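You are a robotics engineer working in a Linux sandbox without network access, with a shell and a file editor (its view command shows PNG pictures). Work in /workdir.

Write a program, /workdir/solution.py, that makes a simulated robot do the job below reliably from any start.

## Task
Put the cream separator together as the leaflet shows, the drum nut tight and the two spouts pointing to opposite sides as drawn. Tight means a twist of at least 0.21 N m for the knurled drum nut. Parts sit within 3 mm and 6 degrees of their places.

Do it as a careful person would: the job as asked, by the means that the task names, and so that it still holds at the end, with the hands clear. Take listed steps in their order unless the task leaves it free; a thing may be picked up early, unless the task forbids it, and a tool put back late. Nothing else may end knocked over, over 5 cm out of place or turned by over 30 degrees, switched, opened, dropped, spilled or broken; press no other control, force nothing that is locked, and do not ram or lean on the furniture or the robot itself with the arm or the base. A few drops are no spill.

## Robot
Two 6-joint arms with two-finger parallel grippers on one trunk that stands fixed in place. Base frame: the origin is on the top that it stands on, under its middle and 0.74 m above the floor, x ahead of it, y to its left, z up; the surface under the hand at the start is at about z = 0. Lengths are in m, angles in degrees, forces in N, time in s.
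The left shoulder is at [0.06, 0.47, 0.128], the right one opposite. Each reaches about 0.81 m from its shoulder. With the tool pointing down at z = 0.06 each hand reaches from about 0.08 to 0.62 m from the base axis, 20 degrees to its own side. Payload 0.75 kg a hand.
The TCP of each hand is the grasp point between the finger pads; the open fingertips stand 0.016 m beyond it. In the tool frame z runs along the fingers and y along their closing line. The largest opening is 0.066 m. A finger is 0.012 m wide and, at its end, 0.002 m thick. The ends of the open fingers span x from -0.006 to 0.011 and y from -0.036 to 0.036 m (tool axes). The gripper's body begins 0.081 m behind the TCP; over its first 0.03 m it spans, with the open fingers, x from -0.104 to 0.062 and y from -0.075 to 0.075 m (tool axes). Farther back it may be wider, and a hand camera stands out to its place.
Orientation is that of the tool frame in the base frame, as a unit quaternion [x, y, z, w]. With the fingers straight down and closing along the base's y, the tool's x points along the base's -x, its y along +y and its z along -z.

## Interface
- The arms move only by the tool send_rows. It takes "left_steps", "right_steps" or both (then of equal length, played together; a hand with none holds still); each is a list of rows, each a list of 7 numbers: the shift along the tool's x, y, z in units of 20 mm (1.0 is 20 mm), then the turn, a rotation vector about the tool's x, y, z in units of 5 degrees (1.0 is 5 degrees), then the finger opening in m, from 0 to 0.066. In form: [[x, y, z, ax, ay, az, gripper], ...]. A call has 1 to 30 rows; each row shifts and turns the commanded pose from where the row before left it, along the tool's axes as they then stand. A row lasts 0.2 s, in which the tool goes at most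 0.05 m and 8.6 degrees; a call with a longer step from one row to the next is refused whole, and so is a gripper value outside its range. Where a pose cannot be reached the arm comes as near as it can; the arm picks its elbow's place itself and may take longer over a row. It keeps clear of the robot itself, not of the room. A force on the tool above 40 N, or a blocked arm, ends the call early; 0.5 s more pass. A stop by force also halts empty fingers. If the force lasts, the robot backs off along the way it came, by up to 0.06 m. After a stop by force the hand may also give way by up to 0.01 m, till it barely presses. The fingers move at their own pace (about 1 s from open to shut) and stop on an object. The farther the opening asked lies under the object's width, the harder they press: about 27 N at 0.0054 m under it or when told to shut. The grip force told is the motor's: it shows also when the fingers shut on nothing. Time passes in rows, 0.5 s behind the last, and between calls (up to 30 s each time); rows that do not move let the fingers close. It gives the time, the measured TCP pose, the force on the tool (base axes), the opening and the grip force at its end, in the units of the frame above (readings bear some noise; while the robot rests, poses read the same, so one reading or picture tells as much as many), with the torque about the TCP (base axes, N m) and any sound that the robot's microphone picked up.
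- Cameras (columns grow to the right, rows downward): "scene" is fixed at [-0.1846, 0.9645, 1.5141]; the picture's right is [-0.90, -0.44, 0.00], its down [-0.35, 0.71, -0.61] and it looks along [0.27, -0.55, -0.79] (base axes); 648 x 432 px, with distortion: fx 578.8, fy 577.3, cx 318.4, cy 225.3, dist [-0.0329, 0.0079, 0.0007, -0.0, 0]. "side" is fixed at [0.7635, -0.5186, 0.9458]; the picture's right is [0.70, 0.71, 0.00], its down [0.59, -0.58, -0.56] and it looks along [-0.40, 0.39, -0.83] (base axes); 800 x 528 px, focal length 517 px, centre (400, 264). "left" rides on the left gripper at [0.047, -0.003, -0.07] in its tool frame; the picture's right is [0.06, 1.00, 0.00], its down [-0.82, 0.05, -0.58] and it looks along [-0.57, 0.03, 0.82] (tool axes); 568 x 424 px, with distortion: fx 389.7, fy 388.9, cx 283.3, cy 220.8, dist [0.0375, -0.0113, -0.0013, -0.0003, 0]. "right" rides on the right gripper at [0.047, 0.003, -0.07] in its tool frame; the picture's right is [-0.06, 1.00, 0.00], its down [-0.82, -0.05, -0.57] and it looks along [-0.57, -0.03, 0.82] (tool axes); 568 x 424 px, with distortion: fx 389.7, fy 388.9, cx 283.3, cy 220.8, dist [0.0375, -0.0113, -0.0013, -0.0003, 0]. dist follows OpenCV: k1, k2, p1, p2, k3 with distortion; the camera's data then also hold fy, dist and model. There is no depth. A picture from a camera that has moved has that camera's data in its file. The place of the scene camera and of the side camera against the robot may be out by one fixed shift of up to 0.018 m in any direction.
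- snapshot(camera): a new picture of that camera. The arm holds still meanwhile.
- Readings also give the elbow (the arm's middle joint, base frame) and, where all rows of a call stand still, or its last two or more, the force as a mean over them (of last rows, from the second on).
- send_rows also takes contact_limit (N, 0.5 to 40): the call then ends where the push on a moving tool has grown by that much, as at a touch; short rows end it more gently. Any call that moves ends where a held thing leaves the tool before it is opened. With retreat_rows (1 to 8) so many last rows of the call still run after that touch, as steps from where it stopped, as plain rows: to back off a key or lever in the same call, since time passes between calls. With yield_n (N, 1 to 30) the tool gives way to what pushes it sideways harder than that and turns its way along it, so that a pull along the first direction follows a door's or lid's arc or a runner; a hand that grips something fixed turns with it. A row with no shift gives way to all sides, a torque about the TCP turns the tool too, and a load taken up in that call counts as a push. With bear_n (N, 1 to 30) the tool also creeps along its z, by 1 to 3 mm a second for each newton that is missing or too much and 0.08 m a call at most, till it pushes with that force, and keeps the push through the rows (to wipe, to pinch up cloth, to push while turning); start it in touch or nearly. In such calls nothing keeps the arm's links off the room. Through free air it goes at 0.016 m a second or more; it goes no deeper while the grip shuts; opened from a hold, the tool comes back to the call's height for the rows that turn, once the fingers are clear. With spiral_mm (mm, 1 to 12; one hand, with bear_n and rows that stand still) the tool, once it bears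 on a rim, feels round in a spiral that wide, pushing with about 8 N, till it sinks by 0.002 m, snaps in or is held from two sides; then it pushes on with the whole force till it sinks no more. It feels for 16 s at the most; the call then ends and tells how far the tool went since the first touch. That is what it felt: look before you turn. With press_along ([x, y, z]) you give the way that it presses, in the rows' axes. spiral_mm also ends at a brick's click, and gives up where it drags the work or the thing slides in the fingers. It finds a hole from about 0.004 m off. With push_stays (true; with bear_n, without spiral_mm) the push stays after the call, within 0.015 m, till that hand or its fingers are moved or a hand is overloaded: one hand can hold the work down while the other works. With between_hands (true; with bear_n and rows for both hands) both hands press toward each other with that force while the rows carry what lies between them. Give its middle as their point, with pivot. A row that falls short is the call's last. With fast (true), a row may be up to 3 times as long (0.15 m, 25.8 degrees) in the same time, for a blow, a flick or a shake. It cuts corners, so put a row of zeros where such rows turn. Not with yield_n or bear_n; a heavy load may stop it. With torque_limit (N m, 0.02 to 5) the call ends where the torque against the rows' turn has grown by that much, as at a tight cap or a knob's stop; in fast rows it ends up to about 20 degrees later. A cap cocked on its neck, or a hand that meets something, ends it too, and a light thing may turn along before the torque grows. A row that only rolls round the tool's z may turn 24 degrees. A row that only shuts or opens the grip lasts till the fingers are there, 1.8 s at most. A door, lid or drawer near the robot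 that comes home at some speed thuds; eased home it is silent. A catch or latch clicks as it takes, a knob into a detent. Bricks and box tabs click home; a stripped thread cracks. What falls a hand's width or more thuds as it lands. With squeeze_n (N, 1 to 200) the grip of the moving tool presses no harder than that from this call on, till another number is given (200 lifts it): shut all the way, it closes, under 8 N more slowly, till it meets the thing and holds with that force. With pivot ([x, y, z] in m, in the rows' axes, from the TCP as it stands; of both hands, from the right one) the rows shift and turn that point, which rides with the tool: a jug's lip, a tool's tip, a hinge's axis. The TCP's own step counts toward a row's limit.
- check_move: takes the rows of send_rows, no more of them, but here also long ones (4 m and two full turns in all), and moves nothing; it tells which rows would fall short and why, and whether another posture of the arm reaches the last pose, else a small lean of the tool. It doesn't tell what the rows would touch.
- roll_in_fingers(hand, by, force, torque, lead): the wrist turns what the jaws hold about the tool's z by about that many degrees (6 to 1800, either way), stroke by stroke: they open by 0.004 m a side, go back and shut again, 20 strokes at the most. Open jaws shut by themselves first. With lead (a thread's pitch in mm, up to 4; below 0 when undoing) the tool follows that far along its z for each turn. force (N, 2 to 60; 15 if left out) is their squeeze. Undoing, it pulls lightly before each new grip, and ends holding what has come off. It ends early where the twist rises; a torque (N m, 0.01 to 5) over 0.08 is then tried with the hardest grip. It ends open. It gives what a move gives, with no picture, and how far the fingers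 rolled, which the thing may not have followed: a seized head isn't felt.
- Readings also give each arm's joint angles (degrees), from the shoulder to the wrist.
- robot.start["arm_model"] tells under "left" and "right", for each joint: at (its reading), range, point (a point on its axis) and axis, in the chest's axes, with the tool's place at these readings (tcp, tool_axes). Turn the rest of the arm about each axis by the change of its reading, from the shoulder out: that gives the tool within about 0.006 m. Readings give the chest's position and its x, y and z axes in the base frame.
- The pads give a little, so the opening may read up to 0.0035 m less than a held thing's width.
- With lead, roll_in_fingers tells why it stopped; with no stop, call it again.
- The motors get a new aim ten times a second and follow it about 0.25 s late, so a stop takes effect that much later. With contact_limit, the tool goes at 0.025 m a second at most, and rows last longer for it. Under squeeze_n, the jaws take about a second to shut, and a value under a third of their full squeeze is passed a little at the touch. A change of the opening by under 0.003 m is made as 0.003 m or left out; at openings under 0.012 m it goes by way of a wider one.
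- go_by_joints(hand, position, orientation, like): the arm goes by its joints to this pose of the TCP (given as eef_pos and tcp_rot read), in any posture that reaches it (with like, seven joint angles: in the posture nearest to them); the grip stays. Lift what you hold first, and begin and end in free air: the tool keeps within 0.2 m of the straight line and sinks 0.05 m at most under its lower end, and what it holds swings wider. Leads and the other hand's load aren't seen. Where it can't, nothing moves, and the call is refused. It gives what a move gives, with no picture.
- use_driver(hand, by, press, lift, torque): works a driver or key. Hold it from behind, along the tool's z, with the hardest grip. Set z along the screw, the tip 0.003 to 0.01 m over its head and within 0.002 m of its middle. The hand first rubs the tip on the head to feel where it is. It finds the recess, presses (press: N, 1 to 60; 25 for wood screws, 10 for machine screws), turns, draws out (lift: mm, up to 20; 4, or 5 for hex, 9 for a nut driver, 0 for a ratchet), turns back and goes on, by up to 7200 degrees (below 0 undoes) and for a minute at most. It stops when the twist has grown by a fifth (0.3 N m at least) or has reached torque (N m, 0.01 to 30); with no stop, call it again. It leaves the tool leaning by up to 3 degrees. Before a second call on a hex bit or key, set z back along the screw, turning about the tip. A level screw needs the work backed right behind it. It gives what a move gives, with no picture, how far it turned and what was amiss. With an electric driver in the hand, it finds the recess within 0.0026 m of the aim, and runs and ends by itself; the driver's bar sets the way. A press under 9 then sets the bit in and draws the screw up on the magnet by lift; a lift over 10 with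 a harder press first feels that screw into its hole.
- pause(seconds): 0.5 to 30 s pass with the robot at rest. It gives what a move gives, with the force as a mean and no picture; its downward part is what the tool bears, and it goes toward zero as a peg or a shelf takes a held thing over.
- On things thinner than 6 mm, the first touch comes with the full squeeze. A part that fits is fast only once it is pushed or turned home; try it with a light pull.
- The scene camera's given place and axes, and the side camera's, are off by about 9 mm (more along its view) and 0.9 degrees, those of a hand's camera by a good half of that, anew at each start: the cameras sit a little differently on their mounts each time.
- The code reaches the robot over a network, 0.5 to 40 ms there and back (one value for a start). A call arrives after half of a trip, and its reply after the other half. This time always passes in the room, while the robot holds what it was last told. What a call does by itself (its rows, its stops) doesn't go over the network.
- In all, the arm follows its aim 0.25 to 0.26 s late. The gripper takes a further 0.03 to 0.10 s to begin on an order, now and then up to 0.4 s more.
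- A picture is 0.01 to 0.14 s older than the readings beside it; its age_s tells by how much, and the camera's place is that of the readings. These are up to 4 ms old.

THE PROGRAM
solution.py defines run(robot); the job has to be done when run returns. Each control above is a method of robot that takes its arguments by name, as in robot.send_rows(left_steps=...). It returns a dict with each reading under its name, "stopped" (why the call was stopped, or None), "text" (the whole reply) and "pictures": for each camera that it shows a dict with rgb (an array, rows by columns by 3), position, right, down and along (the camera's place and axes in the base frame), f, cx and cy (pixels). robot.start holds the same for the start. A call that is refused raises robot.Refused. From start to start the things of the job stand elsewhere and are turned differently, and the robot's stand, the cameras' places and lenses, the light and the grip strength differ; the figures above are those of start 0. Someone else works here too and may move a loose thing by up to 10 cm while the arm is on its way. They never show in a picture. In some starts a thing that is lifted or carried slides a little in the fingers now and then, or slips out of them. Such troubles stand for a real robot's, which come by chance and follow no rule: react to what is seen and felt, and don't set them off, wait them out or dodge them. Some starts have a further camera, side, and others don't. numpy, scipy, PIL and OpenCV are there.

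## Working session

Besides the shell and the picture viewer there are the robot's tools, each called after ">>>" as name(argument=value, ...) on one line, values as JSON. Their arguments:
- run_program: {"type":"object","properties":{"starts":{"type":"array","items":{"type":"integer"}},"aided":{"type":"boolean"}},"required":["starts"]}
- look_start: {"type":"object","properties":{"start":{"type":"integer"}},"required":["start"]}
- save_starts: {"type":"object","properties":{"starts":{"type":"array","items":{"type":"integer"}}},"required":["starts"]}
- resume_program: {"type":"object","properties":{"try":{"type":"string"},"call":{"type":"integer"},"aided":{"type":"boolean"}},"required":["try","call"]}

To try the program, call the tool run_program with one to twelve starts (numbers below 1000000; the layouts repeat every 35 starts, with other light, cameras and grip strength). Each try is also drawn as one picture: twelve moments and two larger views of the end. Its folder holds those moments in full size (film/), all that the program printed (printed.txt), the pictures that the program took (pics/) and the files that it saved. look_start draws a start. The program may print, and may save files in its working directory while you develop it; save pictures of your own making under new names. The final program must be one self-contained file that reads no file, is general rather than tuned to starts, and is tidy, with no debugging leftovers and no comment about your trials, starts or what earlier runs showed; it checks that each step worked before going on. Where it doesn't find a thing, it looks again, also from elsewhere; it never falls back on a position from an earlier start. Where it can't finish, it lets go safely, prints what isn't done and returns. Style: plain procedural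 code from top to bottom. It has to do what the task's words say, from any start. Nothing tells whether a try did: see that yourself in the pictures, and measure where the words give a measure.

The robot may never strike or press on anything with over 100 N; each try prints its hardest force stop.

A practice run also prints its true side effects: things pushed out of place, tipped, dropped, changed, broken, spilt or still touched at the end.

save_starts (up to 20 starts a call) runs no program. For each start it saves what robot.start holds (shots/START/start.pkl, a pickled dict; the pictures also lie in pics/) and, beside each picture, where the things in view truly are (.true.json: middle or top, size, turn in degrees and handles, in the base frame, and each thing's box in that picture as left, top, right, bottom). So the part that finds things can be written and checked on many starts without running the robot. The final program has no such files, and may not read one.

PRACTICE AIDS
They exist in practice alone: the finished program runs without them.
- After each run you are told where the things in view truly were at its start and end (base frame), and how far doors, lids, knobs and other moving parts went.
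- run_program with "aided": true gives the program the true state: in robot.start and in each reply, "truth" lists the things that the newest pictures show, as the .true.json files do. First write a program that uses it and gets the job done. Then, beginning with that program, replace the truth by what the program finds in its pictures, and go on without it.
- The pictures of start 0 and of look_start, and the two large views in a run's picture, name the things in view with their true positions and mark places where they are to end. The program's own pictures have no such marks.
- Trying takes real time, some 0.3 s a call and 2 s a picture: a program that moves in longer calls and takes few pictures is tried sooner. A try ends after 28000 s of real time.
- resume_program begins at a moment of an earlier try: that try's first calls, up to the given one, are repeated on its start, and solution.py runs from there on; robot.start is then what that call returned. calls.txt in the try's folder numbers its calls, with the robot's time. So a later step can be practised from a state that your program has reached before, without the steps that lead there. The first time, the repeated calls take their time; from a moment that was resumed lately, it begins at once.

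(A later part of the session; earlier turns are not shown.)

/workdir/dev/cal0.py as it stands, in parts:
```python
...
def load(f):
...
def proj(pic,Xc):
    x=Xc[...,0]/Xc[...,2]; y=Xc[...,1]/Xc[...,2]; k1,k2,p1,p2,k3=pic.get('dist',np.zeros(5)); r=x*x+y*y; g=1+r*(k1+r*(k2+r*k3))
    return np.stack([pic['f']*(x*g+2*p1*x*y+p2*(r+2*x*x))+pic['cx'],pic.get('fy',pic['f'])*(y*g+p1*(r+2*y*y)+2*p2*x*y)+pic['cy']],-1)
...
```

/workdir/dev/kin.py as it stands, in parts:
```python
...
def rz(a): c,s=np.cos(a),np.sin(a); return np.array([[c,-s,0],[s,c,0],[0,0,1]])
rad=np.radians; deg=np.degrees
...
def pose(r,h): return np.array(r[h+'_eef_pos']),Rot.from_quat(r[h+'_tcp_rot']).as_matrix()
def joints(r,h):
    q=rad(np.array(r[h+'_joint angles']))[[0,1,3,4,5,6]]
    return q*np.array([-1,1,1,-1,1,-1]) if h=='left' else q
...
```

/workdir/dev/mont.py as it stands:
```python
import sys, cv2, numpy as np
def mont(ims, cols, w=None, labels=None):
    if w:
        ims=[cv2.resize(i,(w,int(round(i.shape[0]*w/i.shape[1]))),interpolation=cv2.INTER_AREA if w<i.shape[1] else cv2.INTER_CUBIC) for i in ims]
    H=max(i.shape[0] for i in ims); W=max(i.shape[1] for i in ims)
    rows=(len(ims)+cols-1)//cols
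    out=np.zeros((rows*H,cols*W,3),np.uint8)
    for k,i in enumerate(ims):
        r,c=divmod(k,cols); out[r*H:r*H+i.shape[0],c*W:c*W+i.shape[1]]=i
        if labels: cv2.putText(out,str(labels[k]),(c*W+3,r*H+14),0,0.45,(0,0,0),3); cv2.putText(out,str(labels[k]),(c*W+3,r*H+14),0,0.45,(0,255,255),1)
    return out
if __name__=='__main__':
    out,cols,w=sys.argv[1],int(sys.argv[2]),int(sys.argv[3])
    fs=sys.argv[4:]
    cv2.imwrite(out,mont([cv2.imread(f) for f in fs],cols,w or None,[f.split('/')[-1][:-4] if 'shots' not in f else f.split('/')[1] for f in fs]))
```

```bash
cd /workdir; cat > dev/rect.py <<'EOF'
import sys; sys.path.insert(0,'dev')
from cal0 import *
from mont import mont
G,OBJ,PROF=pickle.load(open('dev/geo.pkl','rb')); S=load('runs/006_start0/log.pkl')
def rect(i,c,z,half,n=440,yaw=0):
    g=(np.arange(n)+.5-n/2)*2*half/n; Y,X=np.meshgrid(-g,-g); P=np.stack([X,Y,0*X+z],-1)@rz(rad(yaw)).T+[c[0],c[1],0]
    uv=proj(S[i]['pic'],(P-G[i]['C'])@G[i]['Q']).astype(np.float32); return cv2.remap(S[i]['pic']['rgb'][:,:,::-1],uv,None,cv2.INTER_CUBIC)
if __name__=='__main__':
  b=OBJ['base']['p']
  L=[(0,b,.008,.088,0),(26,b,.008,.088,0),(35,b,.008,.088,0),(0,b,.08,.022,0),(12,OBJ['skim']['p']+rz(rad(-95))@[.075,0,0],.04,.055,-95),(11,OBJ['skim']['p']+rz(rad(-95))@[.075,0,0],.04,.055,-95),(14,OBJ['cream']['p']+rz(rad(-88))@[.075,0,0],.025,.055,-88),(13,OBJ['cream']['p']+rz(rad(-88))@[.075,0,0],.025,.055,-88),(35,OBJ['seal']['p'],.016,.055,0),(5,OBJ['seal']['p'],.016,.055,0),(31,OBJ['d5']['p'],.006,.176,0),(32,OBJ['d5']['p'],.006,.176,0)]
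  cv2.imwrite('dev/v/b.png',mont([rect(i,c,z,h,440,y) for i,c,z,h,y in L],4,None,[f'{l[0]} z{l[2]} h{l[3]}' for l in L]))
  print(np.round([np.r_[pose(r,'left')[0],pose(r,'right')[0]] for r in[pickle.load(open(f'shots/{k}/start.pkl','rb')) for k in range(35)]],2).T)
  import json
  print([[t.get('turn') or t for t in json.load(open(f'shots/{k}/pics/000_scene.true.json'))if 'bottom' in str(t)] for k in range(2)])
EOF
python3 dev/rect.py; head -c 700 shots/1/pics/000_scene.true.json
```

```text
[[ 0.29  0.34  0.25  0.31  0.32  0.35  0.36  0.31  0.35  0.32  0.31  0.29  0.28  0.35  0.35  0.26  0.31  0.31  0.39  0.32  0.27  0.31  0.29  0.33  0.41  0.28  0.34  0.34  0.29  0.27  0.28  0.29
   0.35  0.28  0.31]
 [ 0.2   0.24  0.33  0.36  0.16  0.23  0.22  0.28  0.23  0.16  0.17  0.3   0.22  0.22  0.23  0.12  0.17  0.29  0.27  0.27  0.32  0.18  0.3   0.14  0.38  0.31  0.33  0.24  0.21  0.23  0.22  0.3
   0.23  0.31  0.28]
 [ 0.27  0.25  0.37  0.34  0.25  0.25  0.25  0.31  0.25  0.25  0.28  0.36  0.3   0.25  0.25  0.29  0.25  0.35  0.25  0.32  0.36  0.25  0.35  0.25  0.25  0.32  0.25  0.25  0.32  0.31  0.3   0.34
   0.25  0.36  0.34]
 [ 0.35  0.33  0.29  0.29  0.34  0.29  0.34  0.29  0.33  0.33  0.35  0.29  0.29  0.34  0.35  0.34  0.33  0.4   0.34  0.29  0.4   0.34  0.4   0.27  0.29  0.29  0.4   0.28  0.34  0.29  0.35  0.4
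   0.35  0.4   0.35]
 [-0.05 -0.12 -0.01 -0.02 -0.1  -0.02 -0.09 -0.04 -0.12 -0.13 -0.07 -0.02 -0.02 -0.11 -0.08 -0.08 -0.12 -0.47 -0.1  -0.02 -0.47 -0.11 -0.47 -0.09 -0.02 -0.02 -0.47 -0.07 -0.08 -0.05 -0.07 -0.47
  -0.06 -0.47 -0.06]
 [ 0.24  0.25  0.24  0.24  0.24  0.24  0.24  0.24  0.24  0.25  0.24  0.25  0.24  0.25  0.24  0.24  0.25  0.2   0.25  0.24  0.2   0.24  0.2   0.29  0.24  0.24  0.2   0.27  0.24  0.28  0.24  0.2
   0.24  0.2   0.24]]
[[], []]
{"time_s": 0.0, "things": [{"name": "drum bottom", "centre": [0.149, -0.037, 0.05], "size": [0.064, 0.064, 0.1], "yaw": -179.0, "tilt": 0, "foot_top_z": [0.0, 0.1], "box": [312, 145, 334, 177]}, {"name": "drum seal", "centre": [0.257, -0.025, 0.018], "size": [0.06, 0.06, 0.004], "yaw": -102.0, "tilt": 0, "foot_top_z": [0.016, 0.02], "box": [340, 179, 361, 195]}, {"name": "milk distributor", "centre": [0.38, 0.045, 0.027], "size": [0.05, 0.05, 0.054], "yaw": -110.0, "tilt": 0, "foot_top_z": [0.0, 0.054], "box": [390, 188, 408, 212]}, {"name": "cone disc", "centre": [0.265, 0.335, 0.028], "size": [0.051, 0.051, 0.015], "yaw": -83.0, "tilt": 0, "foot_top_z": [0.021, 0.036], "box": [429, 133, 44
```

View /workdir/dev/v/b.png

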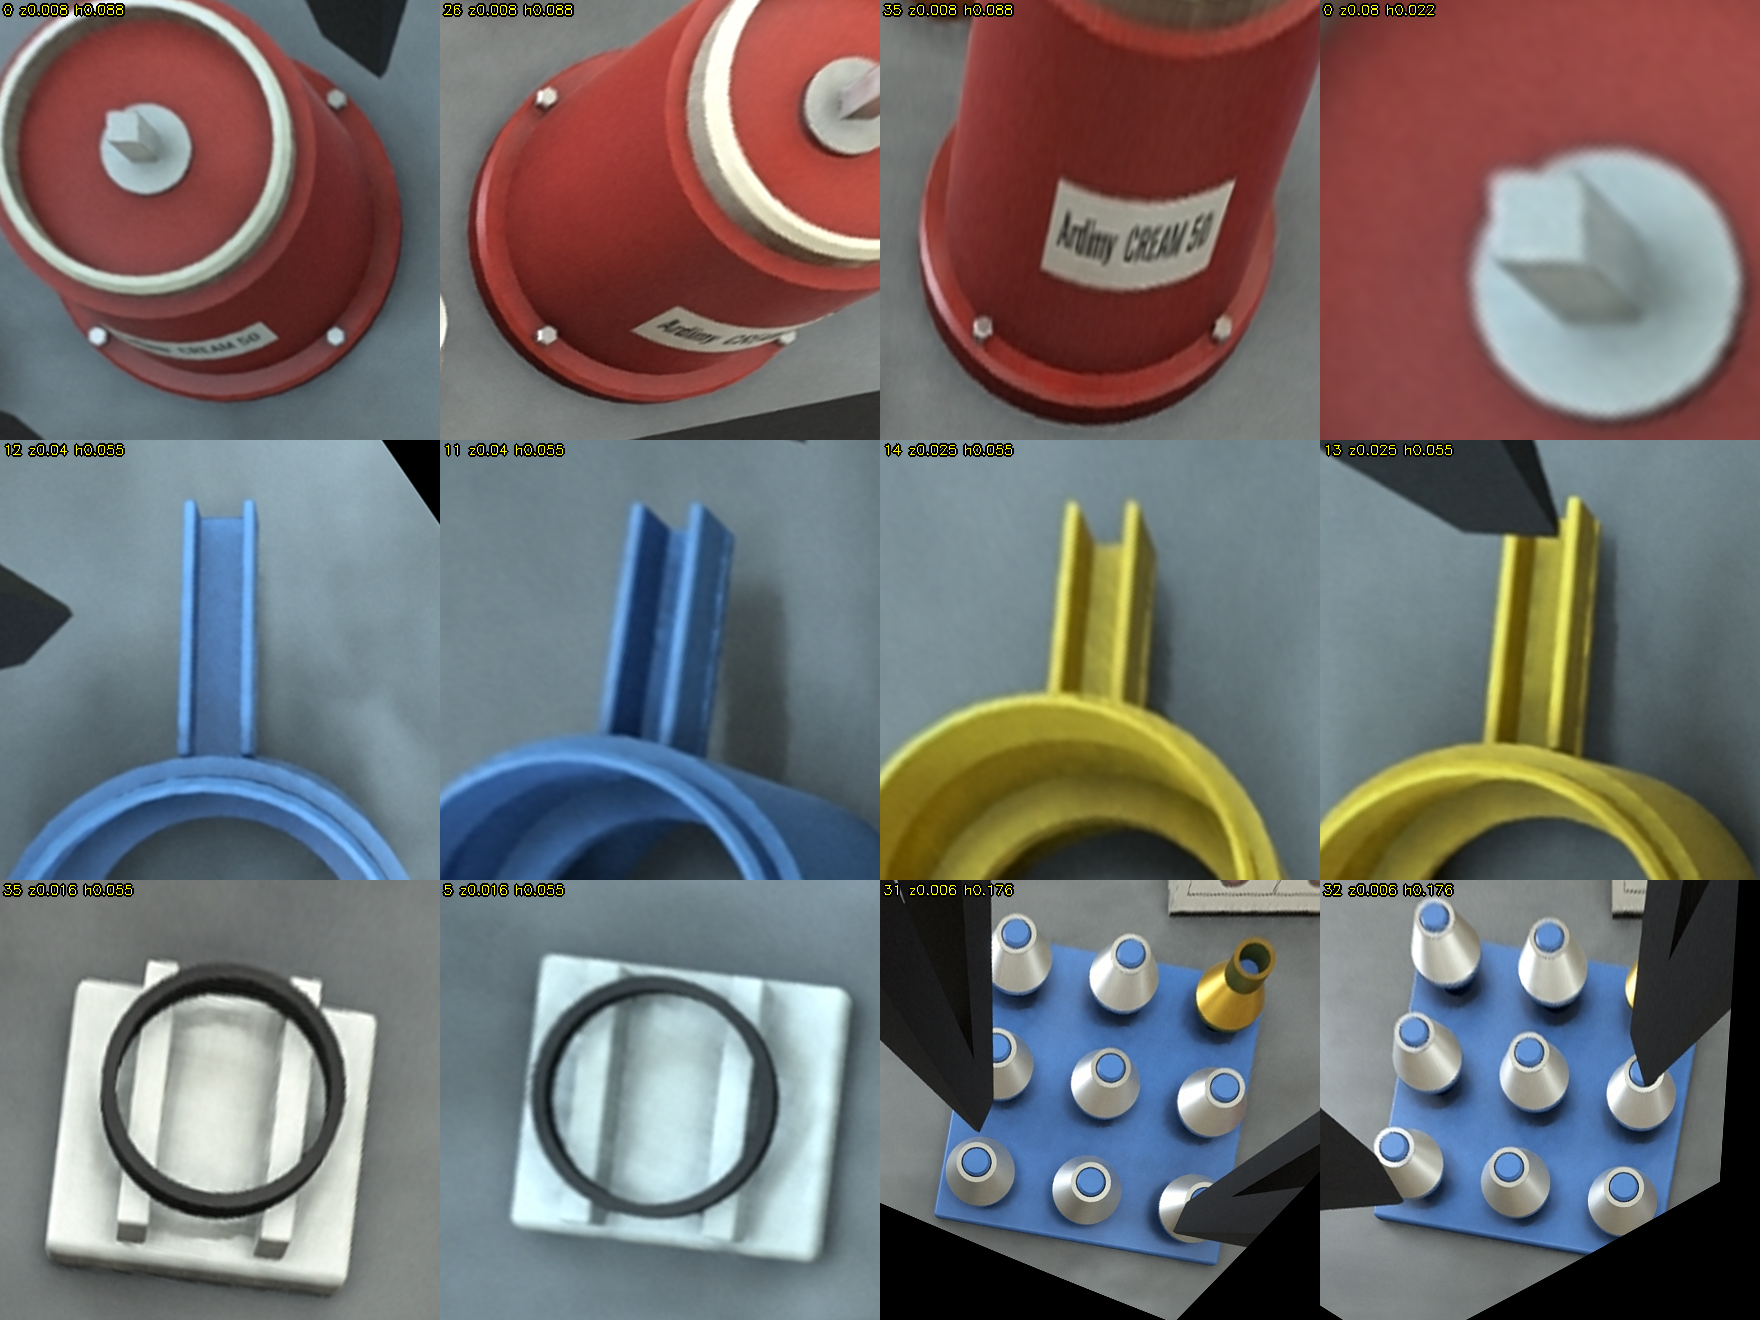

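```bash
cd /workdir; python3 -c "
import json,glob,numpy as np
T={}
for k in range(35):
    d={}
    for f in glob.glob(f'shots/{k}/pics/*.true.json'):
        for t in json.load(open(f))['things']: d[t['name']+str(t['centre'] if t['name']=='cone disc' else '')]=t
    T[k]=d
for n in ['drum bottom','drum seal','milk distributor','drum hood','brass top disc','skim milk spout','cream spout','float chamber']:
    print(n,[int(T[k][n]['yaw']) if n in T[k] else None for k in range(35)])
print([sum('cone' in n for n in T[k]) for k in T])
for n in ['drum bottom','drum seal','milk distributor','drum hood','brass top disc','skim milk spout','cream spout','float chamber']: print(n,{tuple(T[k][n]['foot_top_z']) for k in T if n in T[k]},T[0][n]['size'])
import pickle; pickle.dump(T,open('dev/truth.pkl','wb'))
"; tail -5 runs/007_start0/calls.txt; head -5 runs/007_start0/calls.txt
```

```text
drum bottom [3, -179, -6, -123, 146, -135, 131, 35, 54, -4, -19, -93, 98, -118, -164, -99, -82, 132, 12, -151, 67, -84, 55, -105, 178, 48, -101, 40, 148, 169, -97, -29, -9, -140, -162]
drum seal [-97, -102, -93, -121, -80, -106, -60, -106, -117, -106, -90, -109, -89, -97, -114, -58, -63, -96, -64, -96, -102, -78, -99, -77, -79, -72, -84, -95, -61, -105, -62, -99, -104, -90, -90]
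milk distributor [-168, -110, -50, 83, -148, 85, 55, 14, 11, 1, 17, 17, 172, -47, -83, -49, 96, 89, 86, -170, 128, 159, -110, -136, 93, -169, -58, -105, -38, 33, 175, 174, 159, 32, -155]
drum hood [168, -70, -59, -104, -91, -86, 22, -179, -173, 130, 114, -176, -62, -74, -77, 142, -158, 138, -19, -77, 23, 173, -130, -117, 35, -53, -57, -97, -149, 3, 86, 145, -121, 41, -39]
brass top disc [-100, -83, -83, -109, -110, -90, -92, -86, -98, -76, -89, -88, -87, -97, -90, -84, -102, -95, -93, -88, -102, -90, -98, -75, -85, -86, -80, -96, -86, -82, -89, -99, -85, -83, -92]
skim milk spout [-95, -177, 8, -176, -11, -33, -3, 108, -90, -89, -90, -3, -79, 165, -92, 104, -112, -92, -86, -141, 108, -93, -90, 149, -53, 6, -87, -124, -3, -9, -35, -152, 95, -90, -90]
cream spout [-88, -103, -113, 92, -92, -94, 88, -73, -97, -90, -96, -95, 91, -88, -88, -93, -105, -83, -93, -97, -91, -86, -93, -84, -86, -76, 152, -93, -94, -100, -93, -91, -85, -95, 86]
float chamber [57, 53, -159, 93, 174, 161, 51, 6, 113, -130, 34, 117, 128, -16, 29, 176, -2, 92, 146, 145, -34, 63, -82, 116, -56, -92, -105, -94, 149, -162, 179, -148, -82, -22, -136]
[8, 8, 8, 8, 8, 8, 8, 8, 8, 8, 8, 8, 8, 8, 8, 8, 8, 8, 8, 8, 8, 8, 8, 8, 8, 8, 8, 8, 8, 8, 8, 8, 8, 8, 8]
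drum bottom {(0.0, 0.1)} [0.064, 0.064, 0.1]
drum seal {(0.016, 0.02)} [0.06, 0.06, 0.004]
milk distributor {(0.0, 0.054)} [0.05, 0.05, 0.054]
drum hood {(0.0, 0.062)} [0.062, 0.062, 0.062]
brass top disc {(0.021, 0.044)} [0.051, 0.051, 0.023]
skim milk spout {(0.0, 0.067)} [0.167, 0.102, 0.067]
cream spout {(0.0, 0.053)} [0.167, 0.102, 0.053]
float chamber {(0.0, 0.038)} [0.102, 0.102, 0.038]
196 266.4 s send_rows
197 267.9 s pause
198 269.8 s send_rows
199 270.7 s send_rows
200 272.2 s send_rows
1 1.4 s go_by_joints
2 3.6 s go_by_joints
3 6.9 s send_rows
4 8.0 s send_rows
5 8.7 s send_rows
```

```bash
cd /workdir; python3 -c "
import pickle,numpy as np,sys
sys.path.insert(0,'dev')
from cal0 import *
r=pickle.load(open('shots/5/start.pkl','rb'))
for h in('left','right'):
  m=r['arm_model'][h]; print(h,[(j['at'],j['range']) for j in m['joints']] if 'joints' in m else m)
print(r['pictures']['left']['position'].tolist(),r['pictures']['left']['right'].tolist())
for k in (2,5,9,17,22,24,30):
  r=pickle.load(open(f'shots/{k}/start.pkl','rb')); print(k,deg(joints(r,'left')),deg(joints(r,'right')))
"
```

```text
left {'at': [39.59, 3.79, 0.0, 81.91, -0.03, 94.95, 39.48], 'range': [[-175.0, 175.0], [-104.0, 70.0], [0.0, 0.0], [2.0, 178.0], [-175.0, 175.0], [-105.0, 126.0], [-175.0, 175.0]], 'point': [[0.06, 0.47, -0.048], [0.06, 0.47, 0.0], [0.06, 0.47, 0.0], [0.1211, 0.4195, 0.2954], [0.2747, 0.2924, 0.3105], [0.3516, 0.2288, 0.318], [0.3507, 0.2296, 0.2132]], 'axis': [[0.0, 0.0, -1.0], [0.6374, 0.7706, 0.0], [0.0, 0.0, 0.0], [0.6374, 0.7706, 0.0], [-0.7684, 0.6356, -0.075], [0.6373, 0.7706, 0.0005], [0.0083, -0.0075, 0.9999]], 'slides': [False, False, False, False, False, False, False], 'tcp': [0.35, 0.2303, 0.1182], 'tool_axes': [[-1.0, 0.0012, 0.0075], [0.0013, 1.0, 0.0075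], [-0.0075, 0.0075, -0.9999]]}
right {'at': [63.22, 40.86, 0.0, 23.98, 0.08, 116.08, 63.13], 'range': [[-175.0, 175.0], [-104.0, 70.0], [0.0, 0.0], [2.0, 178.0], [-175.0, 175.0], [-105.0, 126.0], [-175.0, 175.0]], 'point': [[0.06, -0.47, -0.048], [0.06, -0.47, 0.0], [0.06, -0.47, 0.0], [0.1687, -0.2546, 0.188], [0.2503, -0.093, 0.273], [0.2911, -0.0122, 0.3156], [0.2902, -0.0136, 0.2108]], 'axis': [[0.0, 0.0, 1.0], [-0.8927, 0.4506, 0.0], [0.0, 0.0, 0.0], [-0.8927, 0.4506, 0.0], [0.4078, 0.808, 0.4252], [-0.893, 0.4501, 0.0012], [-0.0083, -0.0138, -0.9999]], 'slides': [False, False, False, False, False, False, False], 'tcp': [0.2895, -0.0149, 0.1158], 'tool_axes': [[-1.0, -0.0013, 0.0075], [-0.0014, 0.9999, -0.0137], [-0.0075, -0.0138, -0.9999]]}
[0.303, 0.2273, 0.3171] [-0.0562, 0.9984, 0.0077]
2 [-35.3 -16.9  80.   -0.  117.4 -35.1] [ 63.5  46.   14.2   0.  120.7  63.4]
5 [-39.6   3.8  81.9  -0.   94.9 -39.5] [ 63.2  40.9  24.    0.1 116.1  63.1]
9 [-50.5   9.8  74.   -0.   96.8 -50.5] [51.8 16.9 64.   0.  99.8 51.6]
17 [-36.8  -5.3  73.1   0.1 112.7 -36.8] [ 0.1 -3.9 99.   0.  85.4 -0.2]
22 [-36.2  -9.2  76.7  -0.  112.9 -36.1] [-0.1 -3.9 99.1  0.1 85.4  0.1]
24 [-14.9   1.   85.5   0.1  94.3 -14.8] [ 62.9  36.5  32.    0.1 112.3  62.8]
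30 [-48.9  -3.3  79.5  -0.  104.3 -48.8] [ 54.3  32.4  39.3   0.1 109.1  54.2]
```

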